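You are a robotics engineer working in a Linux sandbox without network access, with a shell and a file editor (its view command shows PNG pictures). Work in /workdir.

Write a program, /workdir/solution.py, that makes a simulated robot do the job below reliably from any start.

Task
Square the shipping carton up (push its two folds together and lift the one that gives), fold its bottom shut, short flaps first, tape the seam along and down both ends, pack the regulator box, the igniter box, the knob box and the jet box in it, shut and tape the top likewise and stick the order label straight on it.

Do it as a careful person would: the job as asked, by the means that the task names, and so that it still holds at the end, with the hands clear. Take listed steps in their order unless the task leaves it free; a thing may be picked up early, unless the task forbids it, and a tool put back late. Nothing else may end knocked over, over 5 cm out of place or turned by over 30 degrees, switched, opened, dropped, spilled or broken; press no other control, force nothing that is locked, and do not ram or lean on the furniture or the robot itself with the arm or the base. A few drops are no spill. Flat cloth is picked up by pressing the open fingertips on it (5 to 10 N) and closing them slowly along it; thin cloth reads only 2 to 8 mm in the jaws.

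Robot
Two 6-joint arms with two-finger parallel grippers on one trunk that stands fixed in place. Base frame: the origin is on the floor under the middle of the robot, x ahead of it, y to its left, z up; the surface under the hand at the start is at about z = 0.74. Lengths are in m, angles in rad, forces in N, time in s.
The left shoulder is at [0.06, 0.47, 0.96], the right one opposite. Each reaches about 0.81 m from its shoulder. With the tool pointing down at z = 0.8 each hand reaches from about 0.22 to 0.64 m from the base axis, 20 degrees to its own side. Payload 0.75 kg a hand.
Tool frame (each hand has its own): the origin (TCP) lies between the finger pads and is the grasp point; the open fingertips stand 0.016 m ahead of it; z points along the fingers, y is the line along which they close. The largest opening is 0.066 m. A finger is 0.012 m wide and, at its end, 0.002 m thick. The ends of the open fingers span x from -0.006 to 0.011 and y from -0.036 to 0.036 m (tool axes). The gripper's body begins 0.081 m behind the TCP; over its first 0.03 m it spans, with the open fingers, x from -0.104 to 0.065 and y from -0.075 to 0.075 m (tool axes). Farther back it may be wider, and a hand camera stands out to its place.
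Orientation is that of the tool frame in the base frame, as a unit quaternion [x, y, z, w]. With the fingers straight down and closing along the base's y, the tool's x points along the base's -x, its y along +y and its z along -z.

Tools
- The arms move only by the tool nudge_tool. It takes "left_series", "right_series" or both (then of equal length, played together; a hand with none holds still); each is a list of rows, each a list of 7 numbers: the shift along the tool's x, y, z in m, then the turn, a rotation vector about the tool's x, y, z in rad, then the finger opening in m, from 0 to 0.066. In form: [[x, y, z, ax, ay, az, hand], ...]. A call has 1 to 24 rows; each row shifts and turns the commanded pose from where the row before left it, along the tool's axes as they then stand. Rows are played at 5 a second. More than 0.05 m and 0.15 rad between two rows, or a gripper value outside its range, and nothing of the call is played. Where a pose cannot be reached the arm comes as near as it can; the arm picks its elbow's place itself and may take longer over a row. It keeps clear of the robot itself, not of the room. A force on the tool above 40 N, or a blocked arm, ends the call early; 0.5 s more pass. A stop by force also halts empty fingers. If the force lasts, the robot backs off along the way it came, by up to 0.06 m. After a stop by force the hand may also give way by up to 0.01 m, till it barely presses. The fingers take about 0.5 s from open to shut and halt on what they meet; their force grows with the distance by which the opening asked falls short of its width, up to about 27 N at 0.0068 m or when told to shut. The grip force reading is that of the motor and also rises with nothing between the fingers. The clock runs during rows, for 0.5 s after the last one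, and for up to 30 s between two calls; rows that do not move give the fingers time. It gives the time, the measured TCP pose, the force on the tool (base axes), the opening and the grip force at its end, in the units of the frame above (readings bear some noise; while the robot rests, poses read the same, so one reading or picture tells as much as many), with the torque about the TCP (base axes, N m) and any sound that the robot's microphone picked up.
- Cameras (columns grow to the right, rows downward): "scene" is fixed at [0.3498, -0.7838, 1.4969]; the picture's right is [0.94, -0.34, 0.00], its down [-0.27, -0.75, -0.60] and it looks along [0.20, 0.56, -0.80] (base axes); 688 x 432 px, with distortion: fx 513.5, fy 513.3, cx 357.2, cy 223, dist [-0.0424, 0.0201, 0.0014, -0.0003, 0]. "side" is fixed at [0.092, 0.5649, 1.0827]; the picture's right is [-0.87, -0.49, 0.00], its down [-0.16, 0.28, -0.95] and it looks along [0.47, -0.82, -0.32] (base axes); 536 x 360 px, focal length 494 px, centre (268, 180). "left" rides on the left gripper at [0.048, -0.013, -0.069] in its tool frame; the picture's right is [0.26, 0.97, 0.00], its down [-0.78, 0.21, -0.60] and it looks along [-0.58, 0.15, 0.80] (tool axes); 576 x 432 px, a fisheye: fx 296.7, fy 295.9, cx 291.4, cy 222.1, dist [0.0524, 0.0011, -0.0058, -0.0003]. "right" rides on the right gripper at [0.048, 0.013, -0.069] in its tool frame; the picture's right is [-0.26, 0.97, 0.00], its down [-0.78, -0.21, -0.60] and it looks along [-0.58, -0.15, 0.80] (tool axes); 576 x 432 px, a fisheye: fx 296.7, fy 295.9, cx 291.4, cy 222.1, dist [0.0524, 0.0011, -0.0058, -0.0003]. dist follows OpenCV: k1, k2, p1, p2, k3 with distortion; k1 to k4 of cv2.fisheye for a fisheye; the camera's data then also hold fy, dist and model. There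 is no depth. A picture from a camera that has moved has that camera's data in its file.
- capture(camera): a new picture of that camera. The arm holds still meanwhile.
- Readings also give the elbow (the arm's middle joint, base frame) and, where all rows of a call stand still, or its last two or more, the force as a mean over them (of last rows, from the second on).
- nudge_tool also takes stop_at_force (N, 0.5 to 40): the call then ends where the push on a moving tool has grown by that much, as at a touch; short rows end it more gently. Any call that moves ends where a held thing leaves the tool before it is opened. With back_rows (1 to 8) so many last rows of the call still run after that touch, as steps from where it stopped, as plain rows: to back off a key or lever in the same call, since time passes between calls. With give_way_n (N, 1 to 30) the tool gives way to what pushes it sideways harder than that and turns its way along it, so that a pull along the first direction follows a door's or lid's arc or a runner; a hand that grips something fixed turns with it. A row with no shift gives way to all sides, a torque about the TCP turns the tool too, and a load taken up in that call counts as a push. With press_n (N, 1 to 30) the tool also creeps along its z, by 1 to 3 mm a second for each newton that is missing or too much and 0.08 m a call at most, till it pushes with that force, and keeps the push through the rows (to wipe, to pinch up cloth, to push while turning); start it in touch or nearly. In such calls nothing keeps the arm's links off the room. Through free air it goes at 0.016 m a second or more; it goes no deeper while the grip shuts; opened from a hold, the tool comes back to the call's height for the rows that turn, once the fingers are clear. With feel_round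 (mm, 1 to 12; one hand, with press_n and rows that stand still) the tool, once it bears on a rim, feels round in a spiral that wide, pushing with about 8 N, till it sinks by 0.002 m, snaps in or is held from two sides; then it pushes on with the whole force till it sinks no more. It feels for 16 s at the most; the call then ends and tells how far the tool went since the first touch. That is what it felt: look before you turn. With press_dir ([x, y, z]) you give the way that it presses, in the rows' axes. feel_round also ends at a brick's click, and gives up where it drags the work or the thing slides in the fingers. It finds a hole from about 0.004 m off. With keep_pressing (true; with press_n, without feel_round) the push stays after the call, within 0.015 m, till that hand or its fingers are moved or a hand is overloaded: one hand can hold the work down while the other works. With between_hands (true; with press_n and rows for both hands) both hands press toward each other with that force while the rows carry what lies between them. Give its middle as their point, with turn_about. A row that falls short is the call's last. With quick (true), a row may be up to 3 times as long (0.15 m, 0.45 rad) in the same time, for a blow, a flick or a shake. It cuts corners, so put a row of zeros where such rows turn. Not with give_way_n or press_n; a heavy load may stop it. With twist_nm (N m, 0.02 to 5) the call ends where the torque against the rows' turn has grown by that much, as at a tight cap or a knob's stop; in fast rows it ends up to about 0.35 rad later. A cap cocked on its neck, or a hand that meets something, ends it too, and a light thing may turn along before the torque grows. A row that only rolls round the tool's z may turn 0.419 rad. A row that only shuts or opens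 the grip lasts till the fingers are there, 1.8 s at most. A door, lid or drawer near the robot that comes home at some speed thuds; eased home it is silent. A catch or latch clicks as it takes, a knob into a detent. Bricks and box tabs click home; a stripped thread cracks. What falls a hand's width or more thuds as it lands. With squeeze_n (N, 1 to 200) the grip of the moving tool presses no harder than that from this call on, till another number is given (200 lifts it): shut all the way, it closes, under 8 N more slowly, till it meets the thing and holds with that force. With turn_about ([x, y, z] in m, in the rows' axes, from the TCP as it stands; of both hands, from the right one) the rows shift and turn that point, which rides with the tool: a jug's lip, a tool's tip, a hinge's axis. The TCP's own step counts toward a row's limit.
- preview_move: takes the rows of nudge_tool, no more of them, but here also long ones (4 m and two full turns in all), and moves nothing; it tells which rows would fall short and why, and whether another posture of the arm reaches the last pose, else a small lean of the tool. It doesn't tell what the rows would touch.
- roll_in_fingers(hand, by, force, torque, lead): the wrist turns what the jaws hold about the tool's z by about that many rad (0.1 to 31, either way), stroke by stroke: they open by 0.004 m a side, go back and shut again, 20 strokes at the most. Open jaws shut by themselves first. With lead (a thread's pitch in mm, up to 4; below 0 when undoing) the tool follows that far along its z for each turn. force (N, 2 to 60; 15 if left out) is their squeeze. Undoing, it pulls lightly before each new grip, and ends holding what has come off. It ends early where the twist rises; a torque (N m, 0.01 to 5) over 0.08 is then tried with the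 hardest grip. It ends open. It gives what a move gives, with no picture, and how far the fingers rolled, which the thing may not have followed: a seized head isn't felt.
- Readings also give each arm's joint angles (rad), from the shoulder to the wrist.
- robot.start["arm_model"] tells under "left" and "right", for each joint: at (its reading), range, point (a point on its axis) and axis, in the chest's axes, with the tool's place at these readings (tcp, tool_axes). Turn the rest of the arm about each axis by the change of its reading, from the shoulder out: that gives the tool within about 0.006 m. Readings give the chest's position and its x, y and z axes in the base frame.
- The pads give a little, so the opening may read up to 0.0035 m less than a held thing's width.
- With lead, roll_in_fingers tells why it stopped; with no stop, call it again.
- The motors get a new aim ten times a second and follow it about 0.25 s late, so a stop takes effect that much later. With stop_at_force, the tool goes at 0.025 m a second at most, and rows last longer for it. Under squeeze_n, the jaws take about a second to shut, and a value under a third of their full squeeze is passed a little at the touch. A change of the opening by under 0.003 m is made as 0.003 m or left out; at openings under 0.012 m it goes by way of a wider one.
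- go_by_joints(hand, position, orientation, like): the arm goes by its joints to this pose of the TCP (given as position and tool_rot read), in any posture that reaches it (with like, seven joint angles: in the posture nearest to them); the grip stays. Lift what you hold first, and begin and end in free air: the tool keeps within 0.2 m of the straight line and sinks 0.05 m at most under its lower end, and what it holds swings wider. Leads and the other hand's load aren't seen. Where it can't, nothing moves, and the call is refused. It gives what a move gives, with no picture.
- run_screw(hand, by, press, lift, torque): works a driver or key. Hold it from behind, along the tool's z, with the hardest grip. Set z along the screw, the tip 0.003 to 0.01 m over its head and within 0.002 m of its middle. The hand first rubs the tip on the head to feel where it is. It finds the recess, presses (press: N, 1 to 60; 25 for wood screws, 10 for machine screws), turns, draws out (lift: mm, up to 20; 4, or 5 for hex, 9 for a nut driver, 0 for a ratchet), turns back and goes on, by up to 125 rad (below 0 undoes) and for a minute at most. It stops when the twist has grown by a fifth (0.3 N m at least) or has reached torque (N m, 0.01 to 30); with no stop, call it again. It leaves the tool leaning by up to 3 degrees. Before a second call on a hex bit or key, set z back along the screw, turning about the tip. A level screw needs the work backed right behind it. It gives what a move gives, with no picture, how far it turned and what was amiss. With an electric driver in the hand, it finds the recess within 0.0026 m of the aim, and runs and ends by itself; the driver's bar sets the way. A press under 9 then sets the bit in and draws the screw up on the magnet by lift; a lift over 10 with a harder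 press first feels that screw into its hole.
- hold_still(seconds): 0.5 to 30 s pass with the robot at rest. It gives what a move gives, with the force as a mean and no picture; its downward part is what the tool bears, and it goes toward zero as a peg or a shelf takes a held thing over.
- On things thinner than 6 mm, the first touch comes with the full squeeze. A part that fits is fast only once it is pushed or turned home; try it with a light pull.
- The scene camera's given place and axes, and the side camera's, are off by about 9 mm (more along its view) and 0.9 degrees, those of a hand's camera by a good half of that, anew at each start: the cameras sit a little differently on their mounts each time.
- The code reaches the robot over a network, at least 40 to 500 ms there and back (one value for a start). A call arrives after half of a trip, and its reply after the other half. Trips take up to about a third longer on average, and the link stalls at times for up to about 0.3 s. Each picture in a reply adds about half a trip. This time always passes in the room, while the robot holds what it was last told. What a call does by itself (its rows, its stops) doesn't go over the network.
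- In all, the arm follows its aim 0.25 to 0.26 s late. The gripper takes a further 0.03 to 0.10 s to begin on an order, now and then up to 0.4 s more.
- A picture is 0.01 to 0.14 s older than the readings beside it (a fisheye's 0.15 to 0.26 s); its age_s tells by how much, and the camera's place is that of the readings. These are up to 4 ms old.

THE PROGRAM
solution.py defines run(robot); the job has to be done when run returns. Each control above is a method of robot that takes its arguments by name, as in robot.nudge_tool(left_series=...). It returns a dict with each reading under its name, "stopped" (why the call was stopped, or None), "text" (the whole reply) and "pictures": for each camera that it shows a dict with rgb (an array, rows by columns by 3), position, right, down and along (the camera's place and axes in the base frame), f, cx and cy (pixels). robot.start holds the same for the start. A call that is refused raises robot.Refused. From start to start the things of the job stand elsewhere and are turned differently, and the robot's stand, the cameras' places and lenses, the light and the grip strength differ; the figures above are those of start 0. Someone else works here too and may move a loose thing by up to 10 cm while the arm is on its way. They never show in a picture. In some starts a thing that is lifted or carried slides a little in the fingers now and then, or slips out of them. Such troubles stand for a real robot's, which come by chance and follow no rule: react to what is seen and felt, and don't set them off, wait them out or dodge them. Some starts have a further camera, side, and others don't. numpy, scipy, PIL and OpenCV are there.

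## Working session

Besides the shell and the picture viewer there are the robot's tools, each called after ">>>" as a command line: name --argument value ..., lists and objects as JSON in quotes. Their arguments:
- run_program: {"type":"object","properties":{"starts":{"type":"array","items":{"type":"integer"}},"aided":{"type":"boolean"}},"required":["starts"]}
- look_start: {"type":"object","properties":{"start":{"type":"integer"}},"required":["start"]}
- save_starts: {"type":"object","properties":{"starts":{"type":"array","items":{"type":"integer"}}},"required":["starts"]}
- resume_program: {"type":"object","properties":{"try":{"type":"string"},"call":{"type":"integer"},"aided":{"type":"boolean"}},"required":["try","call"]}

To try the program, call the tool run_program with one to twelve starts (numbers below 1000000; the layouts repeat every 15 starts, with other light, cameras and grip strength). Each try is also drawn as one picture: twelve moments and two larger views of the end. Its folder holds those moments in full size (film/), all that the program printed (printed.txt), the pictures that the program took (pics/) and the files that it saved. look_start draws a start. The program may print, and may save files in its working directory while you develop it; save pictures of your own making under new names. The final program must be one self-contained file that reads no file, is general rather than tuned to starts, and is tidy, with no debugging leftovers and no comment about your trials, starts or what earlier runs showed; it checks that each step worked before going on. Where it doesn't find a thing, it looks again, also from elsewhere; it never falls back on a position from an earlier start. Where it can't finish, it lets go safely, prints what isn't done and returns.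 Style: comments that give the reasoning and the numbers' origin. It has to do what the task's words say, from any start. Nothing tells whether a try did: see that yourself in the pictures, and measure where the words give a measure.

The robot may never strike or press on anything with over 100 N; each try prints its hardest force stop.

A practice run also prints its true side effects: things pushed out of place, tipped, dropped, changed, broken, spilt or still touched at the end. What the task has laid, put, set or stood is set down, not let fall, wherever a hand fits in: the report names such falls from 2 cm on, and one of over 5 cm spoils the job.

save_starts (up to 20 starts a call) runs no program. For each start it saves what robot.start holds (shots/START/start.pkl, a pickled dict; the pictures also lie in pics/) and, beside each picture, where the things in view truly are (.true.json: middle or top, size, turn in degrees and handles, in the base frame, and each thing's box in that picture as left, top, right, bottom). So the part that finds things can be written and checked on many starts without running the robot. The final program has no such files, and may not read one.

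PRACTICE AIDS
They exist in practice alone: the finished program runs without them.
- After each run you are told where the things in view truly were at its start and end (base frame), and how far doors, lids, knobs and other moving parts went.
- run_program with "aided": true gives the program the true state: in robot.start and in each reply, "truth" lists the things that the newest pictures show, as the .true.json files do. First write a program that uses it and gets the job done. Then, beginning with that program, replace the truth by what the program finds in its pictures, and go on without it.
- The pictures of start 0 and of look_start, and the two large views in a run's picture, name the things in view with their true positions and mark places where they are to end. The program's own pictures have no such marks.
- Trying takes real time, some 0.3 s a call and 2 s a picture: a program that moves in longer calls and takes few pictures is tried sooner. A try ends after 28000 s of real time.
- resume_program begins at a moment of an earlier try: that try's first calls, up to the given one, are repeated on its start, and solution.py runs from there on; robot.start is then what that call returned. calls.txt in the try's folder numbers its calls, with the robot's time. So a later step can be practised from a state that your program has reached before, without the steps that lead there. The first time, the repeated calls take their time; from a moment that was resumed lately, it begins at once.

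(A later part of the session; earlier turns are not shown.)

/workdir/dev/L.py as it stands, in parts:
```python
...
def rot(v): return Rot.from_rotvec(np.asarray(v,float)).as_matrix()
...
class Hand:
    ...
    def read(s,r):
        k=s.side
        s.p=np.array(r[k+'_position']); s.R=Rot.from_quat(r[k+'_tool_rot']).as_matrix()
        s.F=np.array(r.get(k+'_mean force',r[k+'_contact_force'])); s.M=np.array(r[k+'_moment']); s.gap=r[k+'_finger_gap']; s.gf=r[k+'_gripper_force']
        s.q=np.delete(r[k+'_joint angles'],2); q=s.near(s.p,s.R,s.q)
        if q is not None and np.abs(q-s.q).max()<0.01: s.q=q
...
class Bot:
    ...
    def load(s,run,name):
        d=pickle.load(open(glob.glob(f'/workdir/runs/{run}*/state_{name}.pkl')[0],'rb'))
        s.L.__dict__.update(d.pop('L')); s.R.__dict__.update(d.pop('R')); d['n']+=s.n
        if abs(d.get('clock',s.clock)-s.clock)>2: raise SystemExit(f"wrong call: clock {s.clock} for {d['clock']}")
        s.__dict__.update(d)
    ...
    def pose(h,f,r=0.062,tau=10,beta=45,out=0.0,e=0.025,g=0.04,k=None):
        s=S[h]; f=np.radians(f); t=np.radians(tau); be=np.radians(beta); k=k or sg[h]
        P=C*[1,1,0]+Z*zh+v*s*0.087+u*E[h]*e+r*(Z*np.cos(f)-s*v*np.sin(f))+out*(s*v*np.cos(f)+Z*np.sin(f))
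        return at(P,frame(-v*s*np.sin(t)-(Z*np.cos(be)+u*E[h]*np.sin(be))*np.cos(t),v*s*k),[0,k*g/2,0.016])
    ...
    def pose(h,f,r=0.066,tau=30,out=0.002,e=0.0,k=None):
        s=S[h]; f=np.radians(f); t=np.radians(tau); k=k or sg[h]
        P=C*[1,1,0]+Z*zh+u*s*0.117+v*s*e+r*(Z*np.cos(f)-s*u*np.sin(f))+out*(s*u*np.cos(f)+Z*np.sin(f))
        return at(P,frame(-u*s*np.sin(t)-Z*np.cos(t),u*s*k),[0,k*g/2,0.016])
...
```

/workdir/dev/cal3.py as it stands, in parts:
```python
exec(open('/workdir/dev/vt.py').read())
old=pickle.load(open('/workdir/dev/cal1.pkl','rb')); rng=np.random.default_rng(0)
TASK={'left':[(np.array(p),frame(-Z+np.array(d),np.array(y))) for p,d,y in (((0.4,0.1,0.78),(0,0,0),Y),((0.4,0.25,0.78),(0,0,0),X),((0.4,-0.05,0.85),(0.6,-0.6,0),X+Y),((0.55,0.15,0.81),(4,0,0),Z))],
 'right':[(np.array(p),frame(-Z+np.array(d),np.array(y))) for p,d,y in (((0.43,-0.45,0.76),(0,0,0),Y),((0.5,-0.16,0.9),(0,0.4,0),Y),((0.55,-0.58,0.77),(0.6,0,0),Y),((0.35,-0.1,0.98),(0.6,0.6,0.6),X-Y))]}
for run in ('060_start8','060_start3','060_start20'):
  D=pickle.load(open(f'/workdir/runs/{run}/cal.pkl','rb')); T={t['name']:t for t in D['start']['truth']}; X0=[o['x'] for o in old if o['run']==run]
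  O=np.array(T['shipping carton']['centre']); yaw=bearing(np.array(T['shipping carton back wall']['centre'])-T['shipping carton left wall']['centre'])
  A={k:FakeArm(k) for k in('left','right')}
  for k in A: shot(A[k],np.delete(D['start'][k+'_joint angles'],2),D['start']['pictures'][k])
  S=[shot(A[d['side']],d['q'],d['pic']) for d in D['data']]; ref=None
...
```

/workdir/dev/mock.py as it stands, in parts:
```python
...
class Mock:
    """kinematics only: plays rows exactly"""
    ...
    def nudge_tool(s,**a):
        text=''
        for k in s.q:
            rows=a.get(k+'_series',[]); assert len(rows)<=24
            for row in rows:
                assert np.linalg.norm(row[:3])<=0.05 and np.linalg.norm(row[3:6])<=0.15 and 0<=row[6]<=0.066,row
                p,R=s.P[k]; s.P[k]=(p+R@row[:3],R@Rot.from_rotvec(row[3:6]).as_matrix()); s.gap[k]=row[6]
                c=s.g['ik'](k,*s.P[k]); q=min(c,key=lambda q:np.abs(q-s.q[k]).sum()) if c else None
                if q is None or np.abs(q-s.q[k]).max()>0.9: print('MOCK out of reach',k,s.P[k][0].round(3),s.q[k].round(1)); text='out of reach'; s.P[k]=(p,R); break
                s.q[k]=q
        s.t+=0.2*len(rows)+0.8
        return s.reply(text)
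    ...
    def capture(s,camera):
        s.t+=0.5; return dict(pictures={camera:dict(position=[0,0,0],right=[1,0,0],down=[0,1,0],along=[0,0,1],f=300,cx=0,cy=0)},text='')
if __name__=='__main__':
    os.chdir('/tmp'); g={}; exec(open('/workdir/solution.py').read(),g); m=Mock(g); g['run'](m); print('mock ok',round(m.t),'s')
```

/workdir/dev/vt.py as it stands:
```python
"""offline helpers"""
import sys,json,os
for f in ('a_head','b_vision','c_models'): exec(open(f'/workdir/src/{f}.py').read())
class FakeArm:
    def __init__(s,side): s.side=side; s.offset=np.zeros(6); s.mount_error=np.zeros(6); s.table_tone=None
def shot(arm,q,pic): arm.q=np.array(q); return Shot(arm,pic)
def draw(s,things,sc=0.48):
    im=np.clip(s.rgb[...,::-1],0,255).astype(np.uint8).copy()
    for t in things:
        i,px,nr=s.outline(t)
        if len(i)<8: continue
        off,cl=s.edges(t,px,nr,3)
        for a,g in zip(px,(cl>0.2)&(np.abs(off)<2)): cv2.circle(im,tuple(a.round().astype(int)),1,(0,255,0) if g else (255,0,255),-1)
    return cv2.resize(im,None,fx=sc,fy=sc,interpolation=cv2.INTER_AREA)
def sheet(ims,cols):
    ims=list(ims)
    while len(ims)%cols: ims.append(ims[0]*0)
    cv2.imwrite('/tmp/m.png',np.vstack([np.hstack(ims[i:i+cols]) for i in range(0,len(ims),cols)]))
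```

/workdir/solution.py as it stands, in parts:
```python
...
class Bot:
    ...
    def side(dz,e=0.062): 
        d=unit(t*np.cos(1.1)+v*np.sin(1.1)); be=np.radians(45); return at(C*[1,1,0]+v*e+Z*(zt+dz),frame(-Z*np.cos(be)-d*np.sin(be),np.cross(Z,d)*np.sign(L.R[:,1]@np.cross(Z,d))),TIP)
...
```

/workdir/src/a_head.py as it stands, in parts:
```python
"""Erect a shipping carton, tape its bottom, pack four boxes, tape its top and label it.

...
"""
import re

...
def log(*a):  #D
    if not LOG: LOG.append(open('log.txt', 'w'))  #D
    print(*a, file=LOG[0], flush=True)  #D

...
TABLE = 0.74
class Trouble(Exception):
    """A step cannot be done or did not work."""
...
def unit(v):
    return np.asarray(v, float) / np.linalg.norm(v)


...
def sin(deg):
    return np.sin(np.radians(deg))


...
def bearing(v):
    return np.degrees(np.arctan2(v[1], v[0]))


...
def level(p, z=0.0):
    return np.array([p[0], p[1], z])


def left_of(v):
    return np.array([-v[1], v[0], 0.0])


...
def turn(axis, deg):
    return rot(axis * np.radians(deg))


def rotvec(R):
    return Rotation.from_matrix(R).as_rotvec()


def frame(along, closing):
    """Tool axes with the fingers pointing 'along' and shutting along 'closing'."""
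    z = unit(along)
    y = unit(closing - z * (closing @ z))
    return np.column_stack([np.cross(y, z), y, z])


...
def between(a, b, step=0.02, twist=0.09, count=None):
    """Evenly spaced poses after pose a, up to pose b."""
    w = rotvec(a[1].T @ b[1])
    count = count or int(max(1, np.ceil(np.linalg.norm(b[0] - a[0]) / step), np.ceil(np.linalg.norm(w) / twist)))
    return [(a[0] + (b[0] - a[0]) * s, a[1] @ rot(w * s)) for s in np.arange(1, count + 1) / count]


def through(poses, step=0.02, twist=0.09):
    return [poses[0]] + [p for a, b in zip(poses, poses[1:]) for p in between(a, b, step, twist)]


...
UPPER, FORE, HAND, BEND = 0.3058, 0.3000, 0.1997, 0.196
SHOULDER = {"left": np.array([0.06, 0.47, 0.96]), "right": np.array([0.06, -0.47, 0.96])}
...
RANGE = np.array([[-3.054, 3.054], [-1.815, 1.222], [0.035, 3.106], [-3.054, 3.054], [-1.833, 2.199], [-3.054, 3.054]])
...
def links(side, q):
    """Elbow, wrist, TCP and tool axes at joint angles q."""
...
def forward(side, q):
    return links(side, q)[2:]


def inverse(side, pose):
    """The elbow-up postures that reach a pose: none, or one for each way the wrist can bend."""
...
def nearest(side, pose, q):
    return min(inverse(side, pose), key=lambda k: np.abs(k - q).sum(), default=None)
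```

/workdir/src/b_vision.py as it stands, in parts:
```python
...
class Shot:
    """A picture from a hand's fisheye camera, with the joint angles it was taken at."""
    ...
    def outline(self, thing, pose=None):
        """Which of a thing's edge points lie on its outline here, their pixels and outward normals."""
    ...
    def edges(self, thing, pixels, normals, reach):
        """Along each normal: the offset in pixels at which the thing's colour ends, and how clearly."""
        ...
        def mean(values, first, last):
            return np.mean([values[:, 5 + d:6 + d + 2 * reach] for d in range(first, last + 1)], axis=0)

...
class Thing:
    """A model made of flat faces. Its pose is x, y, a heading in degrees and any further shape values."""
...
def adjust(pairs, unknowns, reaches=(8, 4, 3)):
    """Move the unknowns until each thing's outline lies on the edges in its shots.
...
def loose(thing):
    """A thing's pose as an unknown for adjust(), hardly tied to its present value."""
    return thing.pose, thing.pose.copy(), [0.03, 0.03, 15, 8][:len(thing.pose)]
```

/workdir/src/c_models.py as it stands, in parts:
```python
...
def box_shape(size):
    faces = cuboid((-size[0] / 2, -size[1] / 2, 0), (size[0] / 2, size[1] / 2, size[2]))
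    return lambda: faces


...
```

View /tmp/m.png

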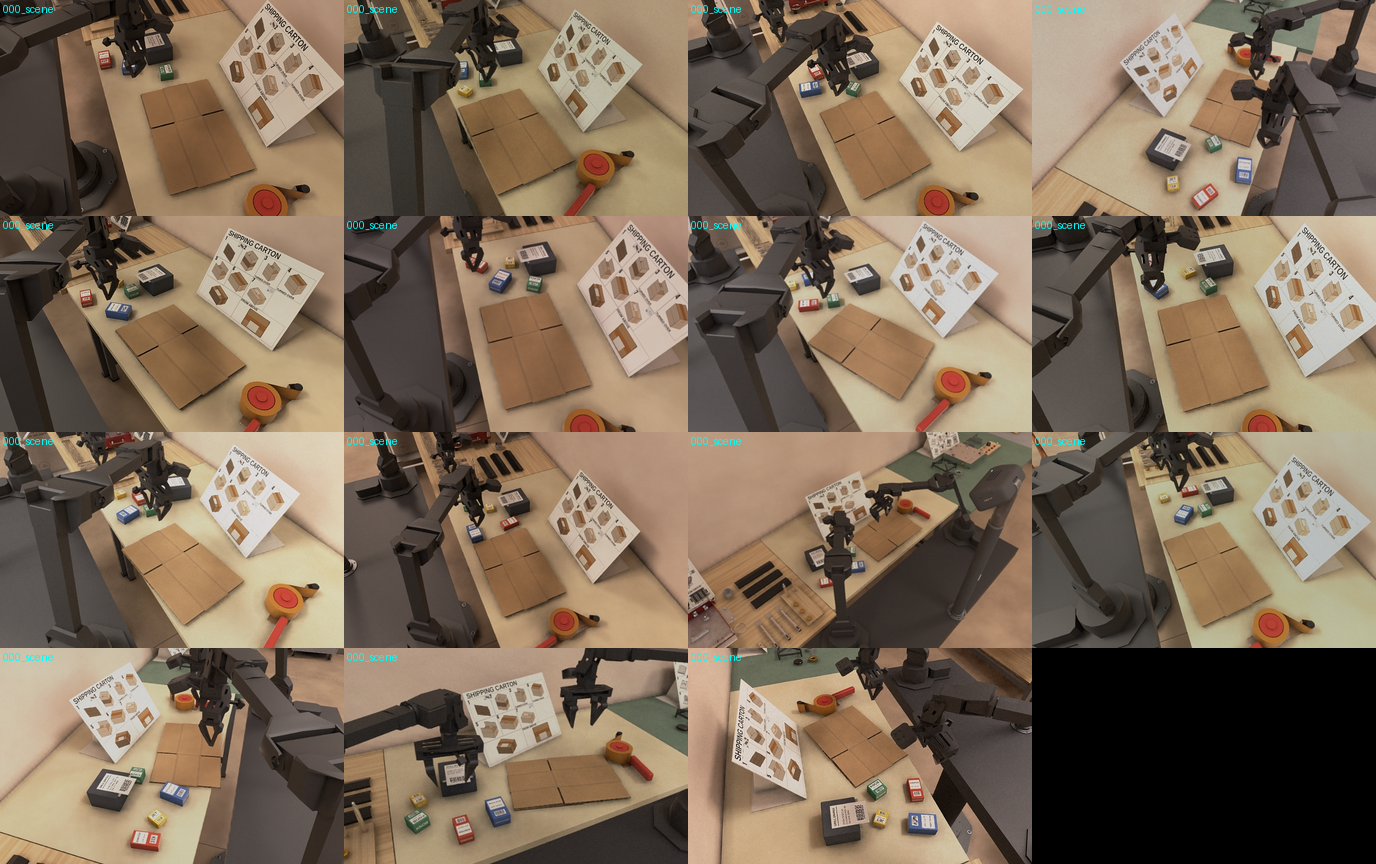

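```bash
cd /workdir; python3 - <<'E'
import json,glob,pickle,numpy as np
for s in range(15):
    T={}
    for f in glob.glob(f'/workdir/shots/{s}/pics/*.true.json'):
        j=json.load(open(f))
        for t in (j if isinstance(j,list) else j.get('things',j)): T[t['name']]=t
    st=pickle.load(open(f'shots/{s}/start.pkl','rb'))
    print(s,[ (k,T[k].get('centre'),T[k].get('size')) for k in T if not any(w in k for w in ('carton','box','label'))],T.get('regulator box',{}).get('centre'),np.round(st['left_position'],2),np.round(st['right_position'],2),st['chest position'])
E
cat > dev/cal4.py <<'E'
exec(open('/workdir/dev/vt.py').read())
old=pickle.load(open('/workdir/dev/cal1.pkl','rb'))
for run in ('060_start8','060_start3','060_start20'):
  D=pickle.load(open(f'/workdir/runs/{run}/cal.pkl','rb')); T={t['name']:t for t in D['start']['truth']}; X0=[o['x'] for o in old if o['run']==run]
  O=np.array(T['shipping carton']['centre']); yaw=bearing(np.array(T['shipping carton back wall']['centre'])-T['shipping carton left wall']['centre'])
  A={k:FakeArm(k) for k in('left','right')}
  for k in A: shot(A[k],np.delete(D['start'][k+'_joint angles'],2),D['start']['pictures'][k])
  S=[shot(A[d['side']],d['q'],d['pic']) for d in D['data']]
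  car=Thing('carton','card',flat,[O[0],O[1],yaw],detail=24); things=[car]+[Thing(n,c,box_shape(s),[*T[n]['centre'][:2],T[n]['yaw']+90]) for n,(c,s) in BOXES.items()]
  truth=[t.pose.copy() for t in things]
  cal=[(a.offset,0,np.radians([0.7,0.5,0.5,2.5,2.5,2.5])) for a in A.values()]+[(a.mount_error,0,[0.008]*3+[0.0035]*3) for a in A.values()]
  for i in range(44): S[i].slack[:]=X0[i][:3]
  for sp in (0.02,0.005,0.002): adjust([(s,car) for s in S],cal+[(s.slack,0,sp) for s in S],(12,8))
  for s in S: s.slack[:]=0
  def rms():
    out=[]
    for k in A:
      o=[]
      for s in S:
        if s.arm.side!=k: continue
        for t in things:
          i,px,nr=s.outline(t)
          if len(i)>=8: off,cl=s.edges(t,px,nr,3); o+=list(off[cl>0.2])
      out.append((np.round(np.median(np.abs(o)),2),np.round(np.mean(o),2)))
    return out
  P=[(s,t) for s in S for t in things]
  adjust(P,cal,(6,4,3,3)); print(run,'fixed',rms(),[np.degrees(a.offset).round(1) for a in A.values()])
  adjust(P,cal+[loose(t) for t in things],(6,4,3,3)); print('   free',rms(),[np.degrees(a.offset).round(1) for a in A.values()],*[((t.pose-p)*[1000,1000,1]).round(1) for t,p in zip(things,truth)])
E
python3 dev/cal4.py
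```

```text
0 [] [0.443, 0.027, 0.759] [0.35 0.06 1.02] [ 0.42 -0.23  0.99] [-0.0001, 0.0002, 0.96]
1 [] [0.357, 0.283, 0.759] [0.44 0.37 1.06] [ 0.35 -0.06  0.98] [0.0002, -0.0, 0.96]
2 [] [0.328, 0.07, 0.759] [0.28 0.08 1.06] [ 0.36 -0.21  1.03] [-0.0, 0.0001, 0.9599]
3 [] [0.306, 0.097, 0.759] [0.26 0.12 1.07] [ 0.37 -0.19  1.  ] [-0.0, 0.0001, 0.96]
4 [] [0.425, 0.059, 0.759] [0.32 0.15 1.03] [ 0.33 -0.12  1.  ] [-0.0001, -0.0001, 0.96]
5 [('rack post', [0.489, 0.393, 0.806], [0.012, 0.012, 0.124])] [0.425, 0.032, 0.759] [0.33 0.12 1.01] [ 0.32 -0.15  1.05] [0.0, 0.0001, 0.9601]
6 [('rack post', [0.489, 0.443, 0.806], [0.012, 0.012, 0.124])] [0.438, 0.262, 0.759] [0.39 0.15 0.95] [ 0.33 -0.13  1.03] [0.0, 0.0002, 0.9599]
7 [] [0.336, 0.142, 0.759] [0.26 0.12 1.07] [ 0.33 -0.12  1.05] [0.0001, -0.0001, 0.9598]
8 [] [0.401, 0.112, 0.759] [0.33 0.12 1.03] [ 0.4  -0.19  0.98] [0.0001, -0.0002, 0.9601]
9 [] [0.346, 0.039, 0.759] [0.32 0.16 1.06] [ 0.33 -0.14  1.03] [0.0001, -0.0002, 0.9599]
10 [] [0.369, 0.103, 0.759] [0.37 0.2  1.01] [ 0.4  -0.13  0.97] [-0.0, 0.0001, 0.9599]
11 [('rack post', [0.489, 0.343, 0.806], [0.012, 0.012, 0.124]), ('parts board', [0.399, 0.369, 0.753], [0.1, 0.24, 0.026])] [0.398, -0.045, 0.759] [0.35 0.07 0.97] [ 0.35 -0.23  1.07] [-0.0, 0.0001, 0.96]
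12 [] [0.384, 0.077, 0.759] [0.26 0.12 1.08] [ 0.34 -0.11  1.05] [-0.0001, 0.0, 0.96]
13 [('rack post', [0.489, 0.343, 0.806], [0.012, 0.012, 0.124])] [0.402, -0.04, 0.759] [0.34 0.09 0.97] [ 0.39 -0.31  1.03] [-0.0001, -0.0001, 0.9601]
14 [] [0.356, 0.224, 0.759] [0.33 0.12 0.99] [ 0.39 -0.22  0.99] [-0.0002, 0.0002, 0.96]
060_start8 fixed [(np.float64(0.79), np.float64(0.17)), (np.float64(0.96), np.float64(0.47))] [array([-0. ,  0.2, -0. ,  0.9, -0.8, -3.7]), array([ 0.6,  0.6, -0.9, -0.2,  0. ,  1.9])]
   free [(np.float64(0.73), np.float64(0.15)), (np.float64(0.87), np.float64(0.49))] [array([-0.2,  0.4, -0.3,  0.9, -0.8, -3.8]), array([ 0.3,  0.6, -1.3, -0.2,  0.1,  1.7])] [4.  0.1 0. ] [ 3.8 -1.5  0.8] [ 2.6 -1.3  0. ] [ 3.9 -1.1 -1. ] [ 3.1 -1.4  0.1]
060_start3 fixed [(np.float64(0.97), np.float64(0.3)), (np.float64(0.88), np.float64(0.41))] [array([ 0.9,  1.2, -1.1, -3.8,  1.7,  1.1]), array([ 0.9,  0.1, -0.3, -3.1,  1.2, -1.4])]
   free [(np.float64(0.75), np.float64(0.16)), (np.float64(0.75), np.float64(0.2))] [array([ 1.3,  0.8, -0.5, -3.7,  1.6,  1.3]), array([ 1.4,  0.2, -0. , -3. ,  1.2, -1.1])] [-7.4  2.3  0.2] [-6.4  0.3 -0.4] [-6.4  0.7  0.5] [-6.7  0.8  0.3] [-7.7  0.4  1.5]
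060_start20 fixed [(np.float64(0.87), np.float64(0.23)), (np.float64(1.34), np.float64(0.37))] [array([-1. ,  0.5, -0.5,  2.2,  1. , -2.9]), array([-0.1,  0.1, -0.6, -1.6,  3.3, -0.5])]
   free [(np.float64(0.67), np.float64(0.06)), (np.float64(0.76), np.float64(0.28))] [array([-0.3,  0.4, -0.2,  2.3,  1. , -2.8]), array([ 0.2,  0.3,  0.1, -1.5,  3.5, -0.2])] [-10.9  -2.   -0.4] [-8.4 -3.8 -0.7] [-7.6 -3.8  0. ] [-9.7 -4.6 -0.9] [-8.7 -4.1  0.2]
```

```bash
cd /workdir; cat > dev/cal5.py <<'E'
src=open('/workdir/dev/cal4.py').read()
head=src[:src.index('  P=[(s,t)')]
head=head.replace("old=pickle","""
_c=Shot.camera
def camera(self):
    a=self.arm; p,R=forward(a.side,self.q+a.offset[:6]); e=a.mount_error
    p,R=p+R@(self.mount[0]+e[3:]),R@rot(e[:3])@self.mount[1]; B=rot(a.offset[6:9]); S=SHOULDER[a.side]
    return S+a.offset[9:]+B@(p-S),rot(self.slack)@B@R
Shot.camera=camera
class FakeArm:
    def __init__(s,side): s.side=side; s.offset=np.zeros(12); s.mount_error=np.zeros(6); s.table_tone=None
old=pickle""").replace("np.radians([0.7,0.5,0.5,2.5,2.5,2.5])","np.r_[np.radians([0.7,0.5,0.5,2.5,2.5,2.5,1,1,0.001]),[0.01]*3]")
exec(head+"""  P=[(s,t) for s in S for t in things]
  adjust(P,cal,(6,4,3,3)); print(run,'fixed',rms())
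  for a in A.values(): print('    ',np.degrees(a.offset[:8]).round(2),(a.offset[9:]*1000).round(1),np.degrees(a.mount_error[:3]).round(1),(a.mount_error[3:]*1000).round(1))
""")
E
python3 dev/cal5.py
```

```text
060_start8 fixed [(np.float64(0.71), np.float64(0.24)), (np.float64(0.71), np.float64(0.33))]
     [-0.26  0.17 -0.24  0.87 -0.79 -3.87  0.32  0.04] [-4.5 -0.8  1.9] [ 0.2 -0.2  0. ] [-4.1  8.   6.8]
     [ 0.13  0.07 -0.82 -0.48  0.16  1.67  0.76  0.62] [-1.7  0.6 -4. ] [0.  0.1 0.1] [-0.4  0.1 -0.6]
060_start3 fixed [(np.float64(0.73), np.float64(0.19)), (np.float64(0.71), np.float64(0.21))]
     [ 1.02 -0.22  0.03 -3.72  1.76  1.15  0.52  0.47] [ 7.3 -6.8  0.8] [-0.3  0.6 -0. ] [ 2.2 -1.6 -4.1]
     [ 1.04  0.1  -0.02 -3.1   1.4  -1.27  0.07  0.14] [ 6.2  1.9 -1.6] [-0.3 -0.4 -0. ] [-2.2 -0.8  0.7]
060_start20 fixed [(np.float64(0.73), np.float64(0.17)), (np.float64(0.78), np.float64(0.32))]
     [-0.86  0.14 -0.02  2.3   0.95 -2.81  0.2   0.37] [ 5.6 -2.   3.9] [0.  0.4 0.1] [ 0.7 -3.1 -8.3]
     [ 0.52  0.29  0.08 -1.56  3.51 -0.41  0.16  0.26] [13.7  0.5  0.5] [-0.2 -0.5 -0.1] [-3.2  1.6 -0.3]
```

```bash
cd /workdir; cat runs/*/log.txt 2>/dev/null | grep -oE "(stopped|Stopped|The |the call|heard|ended).{20,220}" | sed -E 's/[0-9]+(\.[0-9]+)?/#/g' | cut -c1-220 | sort | uniq -c | sort -rn | head -30; ls runs/057*; head -12 runs/057*/calls.txt | cut -c1-300; du -sh runs; df -h /workdir | tail -1
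```

```text
      8 stopped in row # (left hand): the force on the tool passed its limit at # N (the readings are from after the stop); the commanded pose is now the mea
      7 stopped in row # (right hand): the force on the tool passed its limit at # N (the readings are from after the stop); the commanded pose is now the m
      5 stopped in row # (right hand): the force on the tool passed its limit at # N (the readings are from after the stop); the commanded pose is now the me
      3 stopped in row # (right hand): the held thing left the tool; the commanded pose is now the measured one
      2 stopped in row # (right hand): the force on the tool changed by as much as was asked; the commanded pose now lies on the row's li
      1 stopped': None, 'text': "right hand would fall short: row # (row #: the arm would meet the robot's body; short by # m and # rad; no clear posture reaches the last pose from here; it does with the tool turned by [-#, 
      1 stopped in row # (right hand): the force on the tool passed its limit at # N (the readings are from after the stop); the commanded pose is now the measured one
      1 stopped in row # (right hand): the force on the tool changed by as much as was asked; the commanded pose now lies on the row's line, as far along as the tool got
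      1 stopped in row # (right hand): the arm was blocked; the commanded pose is now the measured one
      1 stopped in row # (left hand): the held thing left the tool; the commanded pose is now the measured one
      1 stopped in row # (left hand): the force on the tool changed by as much as was asked; the commanded pose now lies on the row's line, as far along as the tool got
      1 stopped in row # (left hand): the force on the tool changed by as much as was asked; the commanded pose now lies on the row's line
      1 stopped (left hand): the arm was blocked (hand on something outside); the commanded pose is now the measured one
calls.txt
film
film.png
log.txt
pics
printed.txt
solution.py
state_a.pkl
state_b.pkl
1 3.0 s nudge_tool
2 5.0 s nudge_tool
3 6.0 s nudge_tool
4 7.9 s nudge_tool
5 9.7 s nudge_tool
6 12.1 s nudge_tool
7 17.3 s nudge_tool
8 18.8 s nudge_tool
9 20.2 s nudge_tool
10 21.6 s nudge_tool
11 23.0 s nudge_tool
12 24.4 s nudge_tool
510M	runs
/dev/vda        252G  2.0G   80G   3% /
```

```bash
cd /workdir; grep -l BRANCH runs/*/log.txt; grep -h "^pick" runs/0[3-5]*/log.txt | sed -E 's/ +/ /g' | sort | uniq | cut -c1-150 | awk 'NR%2==0' | head -50; grep -h "^[0-9]* [12]*[0-9] \|like" runs/013*/log.txt 2>/dev/null | head -3; grep -l "^25 " runs/0*/log.txt | head -3
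```

```text
pick left (-1, 1, -20) [0.6 0.8 1. 0.3 1.1 1.9] [0.4 0.4 1.9 0.2 1.2 0.4]
pick left (1, -1, 0) [ 0.7 1. 0.7 -0. 1.5 -1. ] [ 0.5 0.2 2.1 -0. 0.9 -2.6]
pick left (1, 1, 0) [ 0.8 0.6 1.5 -0. 1.1 1. ] [ 0.7 0.3 1.8 -0. 1. 0.7]
pick left -1 [ 0.7 0.3 1.9 -0.1 0.8 -2.3] [ 0.7 0.1 1.7 -0.1 1.2 -2.3]
pick left -1 [ 1. 0.7 0.8 -0.3 1.4 -2.2] [ 1. 0.7 0.8 -0.3 1.4 -2.2]
pick left -1 [0.5 0.6 1.3 0.1 1.1 1.9] [0.5 0.5 1.1 0.1 1.5 2. ]
pick left 0 [ 1.3 0.1 2. -1.7 0.5 -1.4] [ 1.3 0.1 2. -1.7 0.5 -1.4]
pick left 1 [ 0.3 0.6 1.4 -0. 1.1 0.3] [ 0.3 0.6 1.4 -0. 1.1 0.3]
pick left 1 [ 0.5 0.3 2. -1.5 -0.9 -2.2] [ 1.2 0.1 2.6 0.7 -0.7 -0.3]
pick left 1 [ 0.6 0.4 2.1 -2.7 0.7 1.3] [ 1. 0.5 1.7 -2.3 0.4 0.9]
pick left 1 [ 0.9 0.4 1.3 0.1 0.6 -0. ] [ 1. 0.5 1.4 -0. 0.4 0.2]
pick left 1 [0.9 0.8 0.6 0.1 1.8 0.9] [0.9 0.8 0.6 0.1 1.8 0.9]
pick right (0, -1) [ 1. 0.7 0.7 0. 1.7 -0.1] [ 1.1 0.8 0.9 0. 1.5 -0.5]
pick right (15, 1) [0.6 0.3 1.1 0.3 1.7 1.4] [1.1 0.5 1.1 0.1 1.3 2.6]
pick right -1 [ 0.2 0.8 0.9 0.8 1.5 -2.5] [0.2 1. 0.8 0.8 1.5 0.6]
pick right 0 [-0.1 0.4 2.1 1.8 1.5 0.4] [-0.1 0.4 2.1 1.8 1.5 0.4]
pick right 0 [-0.3 0.3 1.9 0.9 0.2 1.8] [-0.3 0.3 1.9 0.9 0.2 1.8]
pick right 0 [0.6 0.5 1.1 0.2 1.2 2.9] [0.8 0.5 1.3 0.2 0.9 3. ]
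pick right 1 [ 0.4 0.4 1.3 0.8 1.6 -2. ] [ 0.5 0.7 1.1 0.8 1.5 -2. ]
pick right 1 [0. 0.5 1.8 1.2 1.3 1. ] [ 0.1 0.7 1.5 1.1 1.5 -2.2]
runs/003_start4/log.txt
runs/004_start4/log.txt
runs/006_start8/log.txt
```

```bash
cd /workdir; cat > src/d_motion.py <<'E'
# ------------------------------------------------------------------ motion

OPEN = 0.066
REACH = 0.595   # shoulder to wrist; the arm is straight at 0.606 and weak near it
REST = np.array([-0.1, -0.5, 1.7, 0, 1.3, 0])   # hand drawn in, high, on its own side

# The hand as balls (x, y, z, radius in the tool frame), after the robot's description:
# the fingers' rail, the depth camera on -x, the fisheye on +x, the motor and the wrist.
BODY = np.array([[0, y, -0.098, 0.02] for y in (-0.055, -0.028, 0, 0.028, 0.055)]
                + [[-0.082, 0, -0.112, 0.028], [-0.045, 0, -0.115, 0.02], [0.044, 0, -0.072, 0.024],
                   [0.04, 0, -0.105, 0.022], [0, 0, -0.135, 0.035], [0, 0, -0.17, 0.04]])
FINGER = np.array([[0, 0.001, 0.011, 0.005], [0, 0.002, 0, 0.006], [0, 0.005, -0.015, 0.008],
                   [0, 0.009, -0.035, 0.012], [0, 0.014, -0.06, 0.018]])


def hand_balls(pose, gap, load=()):
    finger = FINGER + [0, gap / 2, 0, 0]
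    balls = np.vstack([BODY, finger, finger * [1, -1, 1, 1], *load])
    return np.column_stack([pose[0] + balls[:, :3] @ pose[1].T, balls[:, 3]])


def clearance(balls, faces):
    """Least distance from any ball to any of the (rectangular) faces."""
    offset = balls[:, None, :3] - faces[:, 0]
    for edge in (faces[:, 1] - faces[:, 0], faces[:, 3] - faces[:, 0]):
        share = np.clip((offset * edge).sum(-1) / ((edge * edge).sum(-1) + 1e-12), 0, 1)
        offset = offset - share[..., None] * edge
    return (np.linalg.norm(offset, axis=-1) - balls[:, 3:]).min()


def friction_band(side, q):
    """Reading less command at which each joint comes to rest, after turning up and after turning down.

    Friction sets the band's width; the shoulder also sags, the more the farther the hand is out."""
    _, wrist, tcp, _ = links(side, q)
    out = np.linalg.norm(level((wrist + tcp) / 2 - SHOULDER[side])) - 0.39
    middle = np.array([0, 0.2 + 3.2 * out, -0.1, 0, 0.15, 0])
    half = np.array([0.17, 1.0 + 1.4 * out, 0.45, 0.2, 0.25, 0.22])
    return np.radians([middle - half, middle + half])


class Arm:
    """One arm. All poses are true ones: the joints' readings plus the offsets that survey() finds."""

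    def __init__(self, side):
        self.side, self.sign = side, 1 if side == "left" else -1
        self.offset, self.mount_error, self.table_tone = np.zeros(6), np.zeros(6), None
        self.grip, self.load = OPEN, []
        self.way = np.zeros(6, int)   # for each joint: 1 if it last turned downward

    def read(self, reply):
        self.q = np.delete(reply[self.side + "_joint angles"], 2)
        self.gap = reply[self.side + "_finger_gap"]
        self.force = np.array(reply[self.side + "_contact_force"])

    @property
    def pose(self):
        return forward(self.side, self.q + self.offset)

    @property
    def aim(self):
        """Where the hand was last meant to be. What it presses on keeps it from there."""
        return forward(self.side, self.aim_q + self.offset)

    def postures(self, poses, start=None):
        """The ways to pass through all poses without a jump, each as an array of joint readings."""
        if max(np.linalg.norm(p - R[:, 2] * HAND - SHOULDER[self.side]) for p, R in poses) > REACH + 0.008 * (start is not None):
            return []
        found = []
        for q in inverse(self.side, poses[0]) if start is None else [start + self.offset]:
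            chain = [q]
            for pose in poses:
                q = nearest(self.side, pose, q)
                if q is None or np.abs(q - chain[-1]).max() > 0.9:
                    break
                chain.append(q)
            else:
                chain = np.array(chain[1:]) - self.offset
                margin = 0.06 * (start is None)
                if np.all((chain > RANGE[:, 0] + margin) & (chain < RANGE[:, 1] - margin)):
                    found.append(chain)
        return found

    def balls(self, q):
        elbow, wrist, tcp, R = links(self.side, q + self.offset)
        forearm = [[*(wrist + (elbow - wrist) * s), 0.04] for s in np.linspace(0, 1, 6)]
        return np.vstack([hand_balls((tcp, R), self.grip, self.load), forearm])

    def rows(self, chain):
        """Rows for nudge_tool that lead along joint postures, with the friction allowed for."""
        rows = []
        for q in chain:
            moved = np.abs(q - self.aim_q) > 0.0015
            self.way = np.where(moved, q < self.aim_q, self.way)
            self.aim_q = np.where(moved, q, self.aim_q)
            p, R = forward(self.side, q - friction_band(self.side, q)[self.way, range(6)])
            shift, spin = self.sent[1].T @ (p - self.sent[0]), rotvec(self.sent[1].T @ R)
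            shift *= min(1, 0.049 / (np.linalg.norm(shift) + 1e-12))
            spin *= min(1, 0.148 / (np.linalg.norm(spin) + 1e-12))
            self.sent = self.sent[0] + self.sent[1] @ shift, self.sent[1] @ rot(spin)
            rows.append([*map(float, shift), *map(float, spin), float(self.grip)])
        return rows

    def restart(self):
        """Take the reading as the command, as the robot does after a stop."""
        self.aim_q, self.sent = self.q.copy(), forward(self.side, self.q)

    def settle(self, before):
        """After a move in free air the joints that moved lie at the edge of their friction band.
        Counting from there makes the next move take out whatever miss is left."""
        band, sent = friction_band(self.side, self.q), nearest(self.side, self.sent, self.q)
        lag = np.clip(self.q - (self.q if sent is None else sent), *band)
        lag = np.where((self.q - before) * (1 - 2 * self.way) > 0.006, band[self.way, range(6)], lag)
        self.aim_q, self.sent = self.q.copy(), forward(self.side, self.q - lag)


class Stopped(Trouble):
    """The robot ended a move early."""


class Rig:
    """Both arms, and the things that they have to keep clear of."""

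    def __init__(self, robot):
        self.robot, self.things = robot, {}
        self.left, self.right = self.arms = Arm("left"), Arm("right")
        self.truth = {}  #D
        self.call("hold_still", seconds=0.5)
        for arm in self.arms:
            arm.restart()

    def call(self, name, **arguments):
        reply = getattr(self.robot, name)(**arguments)
        self.debug(reply)  #D
        if "left_joint angles" in reply:
            for arm in self.arms:
                arm.read(reply)
        return reply

    def play(self, chains, touching=()):
        """Lead arms along joint postures, together; the other arm holds still."""
        before = {arm: arm.q.copy() for arm in chains}
        count = max(map(len, chains.values())) + 1
        for first in range(0, count, 24):
            steps = range(first, min(first + 24, count))
            series = {arm.side + "_series": arm.rows([chains[arm][min(i, len(chains[arm]) - 1)] for i in steps])
                      if arm in chains else [[0.0] * 6 + [float(arm.grip)]] * len(steps) for arm in self.arms}
            reply = self.call("nudge_tool", **series)
            if reply["stopped"] or "out of reach" in reply["text"]:
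                self.report(chains, reply)  #D
                for arm in self.arms:
                    arm.restart()
                raise Stopped(reply["stopped"] or "a pose was out of reach")
        self.report(chains, reply)  #D
        for arm in chains:
            if arm not in touching:
                arm.settle(before[arm])

    def follow(self, paths, touching=()):
        """Lead hands along poses, a row to each."""
        chains = {arm: arm.postures(path, arm.aim_q) for arm, path in paths.items()}
        if not all(chains.values()):
            log("NO CHAIN", [(a.side, a.aim_q, p[0][0], p[-1][0]) for a, p in paths.items() if not chains[a]])  #D
            raise Trouble("a hand cannot follow its path")
        self.play({arm: chain[0] for arm, chain in chains.items()}, touching)

    def go(self, goals, step=0.02, touching=(), exact=False):
        """Move hands straight to poses. With 'exact', a miss of over 2 mm is taken out afterwards."""
        count = max(len(between(arm.aim, goal, step)) for arm, goal in goals.items())
        self.follow({arm: between(arm.aim, goal, count=count) for arm, goal in goals.items()}, touching)
        if exact and any(np.linalg.norm(arm.pose[0] - goal[0]) > 0.002 for arm, goal in goals.items()):
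            self.go(goals, step, touching)

    def shift(self, moves, **how):
        self.go({arm: (arm.aim[0] + move, arm.aim[1]) for arm, move in moves.items()}, **how)

    def jaws(self, gaps):
        for arm, gap in gaps.items():
            arm.grip = gap
        reply = self.call("nudge_tool", **{arm.side + "_series": [[0.0] * 6 + [float(arm.grip)]] * 3 for arm in self.arms})
        log("jaws", [(a.side[0], round(a.gap * 1000, 1)) for a in gaps], reply["stopped"] or "")  #D
        if reply["stopped"]:
            for arm in self.arms:
                arm.restart()

    def faces(self, *skip):
        return np.concatenate([ROOM] + [t.faces() for t in self.things.values() if t not in skip])

    def room(self, arm):
        """A function that gives how far this arm, in a posture, is from the things and the other arm."""
        other = self.arms[arm is self.left]
        faces, others = self.faces(), other.balls(other.q)

        def free(q):
            balls = arm.balls(q)
            apart = np.linalg.norm(balls[:, None, :3] - others[:, :3], axis=-1) - balls[:, 3:] - others[:, 3]
            return min(clearance(balls, faces), apart.min())
        return free

    def travel(self, arm, goal):
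        """Go to a posture through free air, joint by joint, arching over or round what is in the way."""
        start, free = arm.aim_q, self.room(arm)
        s = np.linspace(0, 1, 25)
        need = np.minimum(0.03, np.minimum(free(start) + 0.2 * s, free(goal) + 0.2 * (1 - s)) - 0.004)
        best = -np.inf, None
        for arch in sorted(product((0, -0.3), np.arange(0, -0.9, -0.1), (0, 0.3, -0.3)), key=np.linalg.norm):
            def path(s, arch=arch):
                return start + np.outer(s, goal - start) + np.outer(np.sin(np.pi * s), [*arch, 0, 0, 0])
            margin = min(min(free(q) - n, q[2] - 0.4 + 1e-3, 3 - q[2]) for q, n in zip(path(s), need))
            best = max(best, (margin, path), key=lambda b: b[0])
            if margin >= 0:
                break
        log("travel", arm.side, goal.round(1), np.round(arch, 1), round(best[0], 3))  #D
        if best[0] < -0.025:
            raise Trouble(f"no free way for the {arm.side} arm")
        fine = best[1](np.linspace(0, 1, 121))
        poses = [forward(arm.side, q) for q in fine]
        cost = np.cumsum([0] + [max(np.linalg.norm(b[0] - a[0]) / 0.035, np.linalg.norm(rotvec(a[1].T @ b[1])) / 0.13,
                                    np.abs(k - q).max() / 0.15) for a, b, q, k in zip(poses, poses[1:], fine, fine[1:])])
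        marks = np.linspace(0, cost[-1], int(cost[-1]) + 3)[1:]
        self.play({arm: best[1](np.interp(marks, cost + np.arange(121) * 1e-9, np.linspace(0, 1, 121)))})
        if np.abs(arm.q - goal).max() > 0.3:
            raise Trouble(f"the {arm.side} arm ended in another posture")

    def choose(self, arm, options):
        """Of options (cost, poses, tag), take the cheapest that the arm can follow.
        Returns its tag and the posture to begin in. A wrist bent backward counts extra."""
        best = np.inf, None, None
        for cost, poses, tag in sorted(options, key=lambda option: option[0]):
            if cost >= best[0]:
                break
            for chain in arm.postures(through(poses, 0.03, 0.15)):
                total = cost + 0.02 * np.abs(chain[0] - arm.q).sum() + 0.5 * (chain[0][4] < 0) + (np.abs(chain[:, 4]).min() < 0.2)
                best = min(best, (total, tag, chain[0]), key=lambda b: b[0])
        if best[2] is None:
            raise Trouble(f"the {arm.side} hand cannot reach")
        return best[1:]

    def rest(self, *arms):
        for arm in arms:
            self.travel(arm, REST)

    def look(self, arm):
        """A picture from where the hand is, once the soft joints have come to rest."""
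        self.call("hold_still", seconds=0.5)
        picture = self.call("capture", camera=arm.side)["pictures"][arm.side]
        self.keep(arm, picture)  #D
        return Shot(arm, picture)

    def view(self, arm, eye, target, roll=0):
        """A picture of a target from about 'eye', with the hand rolled about so far from its easy posture."""
        arm.grip = OPEN
        free, options = self.room(arm), []
        # The fingers fill the picture's lower half, so the target is put 20 degrees above the middle.
        own = frame([-0.29, 0.075 * arm.sign, 0.955], Y)
        for back, extra in product((0, 0.04, 0.08, 0.12), (0, 25, -25, 50, -50)):
            place = eye + unit(SHOULDER[arm.side] + Z * 0.2 - eye) * back
            gaze = unit(target - place)
            R = turn(gaze, roll + extra) @ frame(gaze, left_of(place - SHOULDER[arm.side])) @ own.T
            pose = place - R @ [0.048, -0.013 * arm.sign, -0.069], R
            options += [(back + abs(extra) / 500, q[0]) for q in arm.postures([pose]) if q[0][4] > 0.2]
        for _, q in sorted(options, key=lambda option: option[0]):
            if free(q) > 0.025:
                self.travel(arm, q)
                return self.look(arm)
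        raise Trouble(f"the {arm.side} camera finds no place to look from")

    def debug(self, r):  #D
        self.clock = r.get("clock", getattr(self, "clock", 0))  #D
        self.now = {t["name"].replace("shipping carton ", "").replace("shipping ", ""): t for t in r.get("truth", [])} or getattr(self, "now", {})  #D
        self.truth.update(self.now)  #D
        for l in r["text"].split("\n"):  #D
            if l.startswith("heard"): log("   ", l[:100])  #D
    def report(self, chains, r):  #D
        for a in chains:  #D
            log(round(self.clock), a.side[0], a.pose[0], "miss", ((a.pose[0] - a.aim[0]) * 1000).round(), np.degrees(rotvec(a.pose[1] @ a.aim[1].T)).round(), "F", a.force.round(), "g", round(a.gap * 1000, 1), (r["stopped"] or "")[:90], "SHORT" * ("out of reach" in r["text"]))  #D
    def keep(self, arm, picture):  #D
        self.count = getattr(self, "count", 0) + 1  #D
        log("shot", self.count, arm.side, arm.q.round(2))  #D
        pickle.dump(dict(side=arm.side, q=arm.q.copy(), pic=picture, truth=self.now, offset=arm.offset, mount=arm.mount_error, tone=arm.table_tone, things={k: (t.pose, t.z) for k, t in self.things.items()}), open(f"shot_{self.count:03d}.pkl", "wb"))  #D


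E
sed -i 's/^import re$/from itertools import product/' src/a_head.py
cat >> src/c_models.py <<'E'

# What is always there: the table, the robot's base plate, and the instruction board at its nearest.
ROOM = np.array([[[0.2, -1, TABLE], [1, -1, TABLE], [1, 1, TABLE], [0.2, 1, TABLE]],
                 [[-0.3, -0.7, 0.83], [0.15, -0.7, 0.83], [0.15, 0.7, 0.83], [-0.3, 0.7, 0.83]],
                 [[0.66, -0.45, TABLE], [0.66, -0.02, TABLE], [0.78, -0.02, 1.05], [0.78, -0.45, 1.05]]])


E
cat > dev/s1.py <<'E'
VIEWS = {"right": [((0.36, -0.30, 1.18), (0.46, -0.24), -40), ((0.42, -0.52, 1.14), (0.55, -0.56), 0), ((0.50, -0.60, 1.04), (0.46, -0.36), -110),
                   ((0.28, -0.55, 1.02), (0.50, -0.38), 40), ((0.48, -0.34, 1.10), (0.45, -0.24), 110), ((0.36, -0.10, 1.08), (0.45, -0.25), 160), ((0.38, -0.12, 1.08), (0.45, 0.06), 0)],
         "left": [((0.36, 0.20, 1.16), (0.46, 0.13), 40), ((0.50, 0.34, 1.04), (0.45, 0.12), 100), ((0.28, 0.32, 1.02), (0.46, 0.10), -30), ((0.48, 0.20, 1.08), (0.44, 0.10), -110),
                  ((0.34, 0.04, 1.08), (0.45, 0.14), -160), ((0.35, 0.04, 1.10), (0.45, -0.18), 20), ((0.48, 0.12, 1.05), (0.45, -0.12), 70)]}
def run(robot):
    rig = Rig(robot); rig.debug(robot.start)
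    rig.rest(rig.left)
    for arm in (rig.right, rig.left):
        for eye, target, roll in VIEWS[arm.side]:
            rig.view(arm, np.array(eye), level(target, TABLE), roll)
        rig.rest(arm)
    pickle.dump(rig.truth, open('truth.pkl', 'wb'))
E
cat > dev/build <<'E'
#!/bin/bash
# build [extra files]: development build with debug lines
cd /workdir; cat src/[a-y]_*.py "$@" > solution.py; python3 -m py_compile solution.py
E
chmod +x dev/build; dev/build dev/s1.py
python3 - <<'E'
import re
s=open('/workdir/dev/mock.py').read()
s=s.replace("g['fk']","g['forward']").replace("s.g['ik'](k,*s.P[k])","s.g['inverse'](k,s.P[k])")
s=s.replace("pictures={camera:dict(position=[0,0,0],right=[1,0,0],down=[0,1,0],along=[0,0,1],f=300,cx=0,cy=0)}","pictures={camera:dict(position=[0,0,0],right=[1,0,0],down=[0,1,0],along=[0,0,1],f=300,fy=300,dist=[0]*4,cx=0,cy=0,rgb=np.zeros((9,9,3),np.uint8))}")
s=s.replace("m=Mock(g);","g['Shot']=lambda *a:None; m=Mock(g);")
open('/workdir/dev/mock.py','w').write(s)
E
time python3 dev/mock.py; grep -E "shot|travel" /tmp/log.txt
```

```text
mock ok 82 s
travel left [-0.1 -0.5  1.7  0.   1.3  0. ] [0. 0. 0.] 0.129
travel right [ 0.6  0.1  1.2 -0.1  1.8 -0.6] [0. 0. 0.] 0.207
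shot 1 right [ 0.61  0.11  1.24 -0.13  1.79 -0.63]
travel right [-0.2  0.2  1.3  0.   1.6 -0. ] [0. 0. 0.] 0.216
shot 2 right [-0.17  0.19  1.34  0.01  1.62 -0.03]
travel right [-0.3  0.5  1.1  0.3  1.8 -1.8] [0. 0. 0.] 0.177
shot 3 right [-0.27  0.51  1.11  0.31  1.81 -1.83]
travel right [-0.8 -0.1  2.3  0.9  1.4 -0.4] [0. 0. 0.] 0.142
shot 4 right [-0.79 -0.08  2.27  0.87  1.35 -0.42]
travel right [0.1 0.2 1.6 0.6 1.4 1.6] [0. 0. 0.] 0.143
shot 5 right [0.06 0.18 1.6  0.57 1.37 1.56]
travel right [ 1.   0.2  1.5 -0.4  1.3  2.9] [0. 0. 0.] 0.203
shot 6 right [ 0.99  0.19  1.54 -0.43  1.31  2.87]
travel right [ 0.7  0.5  1.   0.3  1.5 -0.2] [0. 0. 0.] 0.212
shot 7 right [ 0.74  0.52  0.98  0.26  1.49 -0.19]
travel right [-0.1 -0.5  1.7  0.   1.3  0. ] [0. 0. 0.] 0.228
travel left [ 0.8  0.3  1.  -0.2  1.8 -0.6] [0. 0. 0.] 0.284
shot 8 left [ 0.82  0.37  0.99 -0.17  1.8  -0.63]
travel left [ 0.3  0.4  1.3  0.3  1.4 -1.8] [0. 0. 0.] 0.203
shot 9 left [ 0.29  0.32  1.37  0.35  1.41 -1.82]
travel left [ 0.3 -0.2  2.3  0.7  0.9 -0.4] [0. 0. 0.] 0.172
shot 10 left [ 0.28 -0.22  2.27  0.74  0.88 -0.41]
travel left [0.3 0.4 1.4 0.6 1.3 1.6] [0. 0. 0.] 0.168
shot 11 left [0.36 0.39 1.38 0.61 1.32 1.56]
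travel left [ 1.1  0.3  1.4 -0.4  1.2  2.9] [0. 0. 0.] 0.188
shot 12 left [ 1.08  0.24  1.45 -0.41  1.22  2.89]
travel left [ 1.   0.4  1.   0.1  1.4 -0.4] [0. 0. 0.] 0.206
shot 13 left [ 0.97  0.49  0.97  0.06  1.37 -0.4 ]
travel left [ 0.7  0.7  0.7  0.3  1.5 -1.3] [0. 0. 0.] 0.213
shot 14 left [ 0.7   0.72  0.7   0.29  1.5  -1.32]
travel left [-0.1 -0.5  1.7  0.   1.3  0. ] [0. 0. 0.] 0.213
real	0m0.696s
user	0m0.806s
sys	0m0.040s
```

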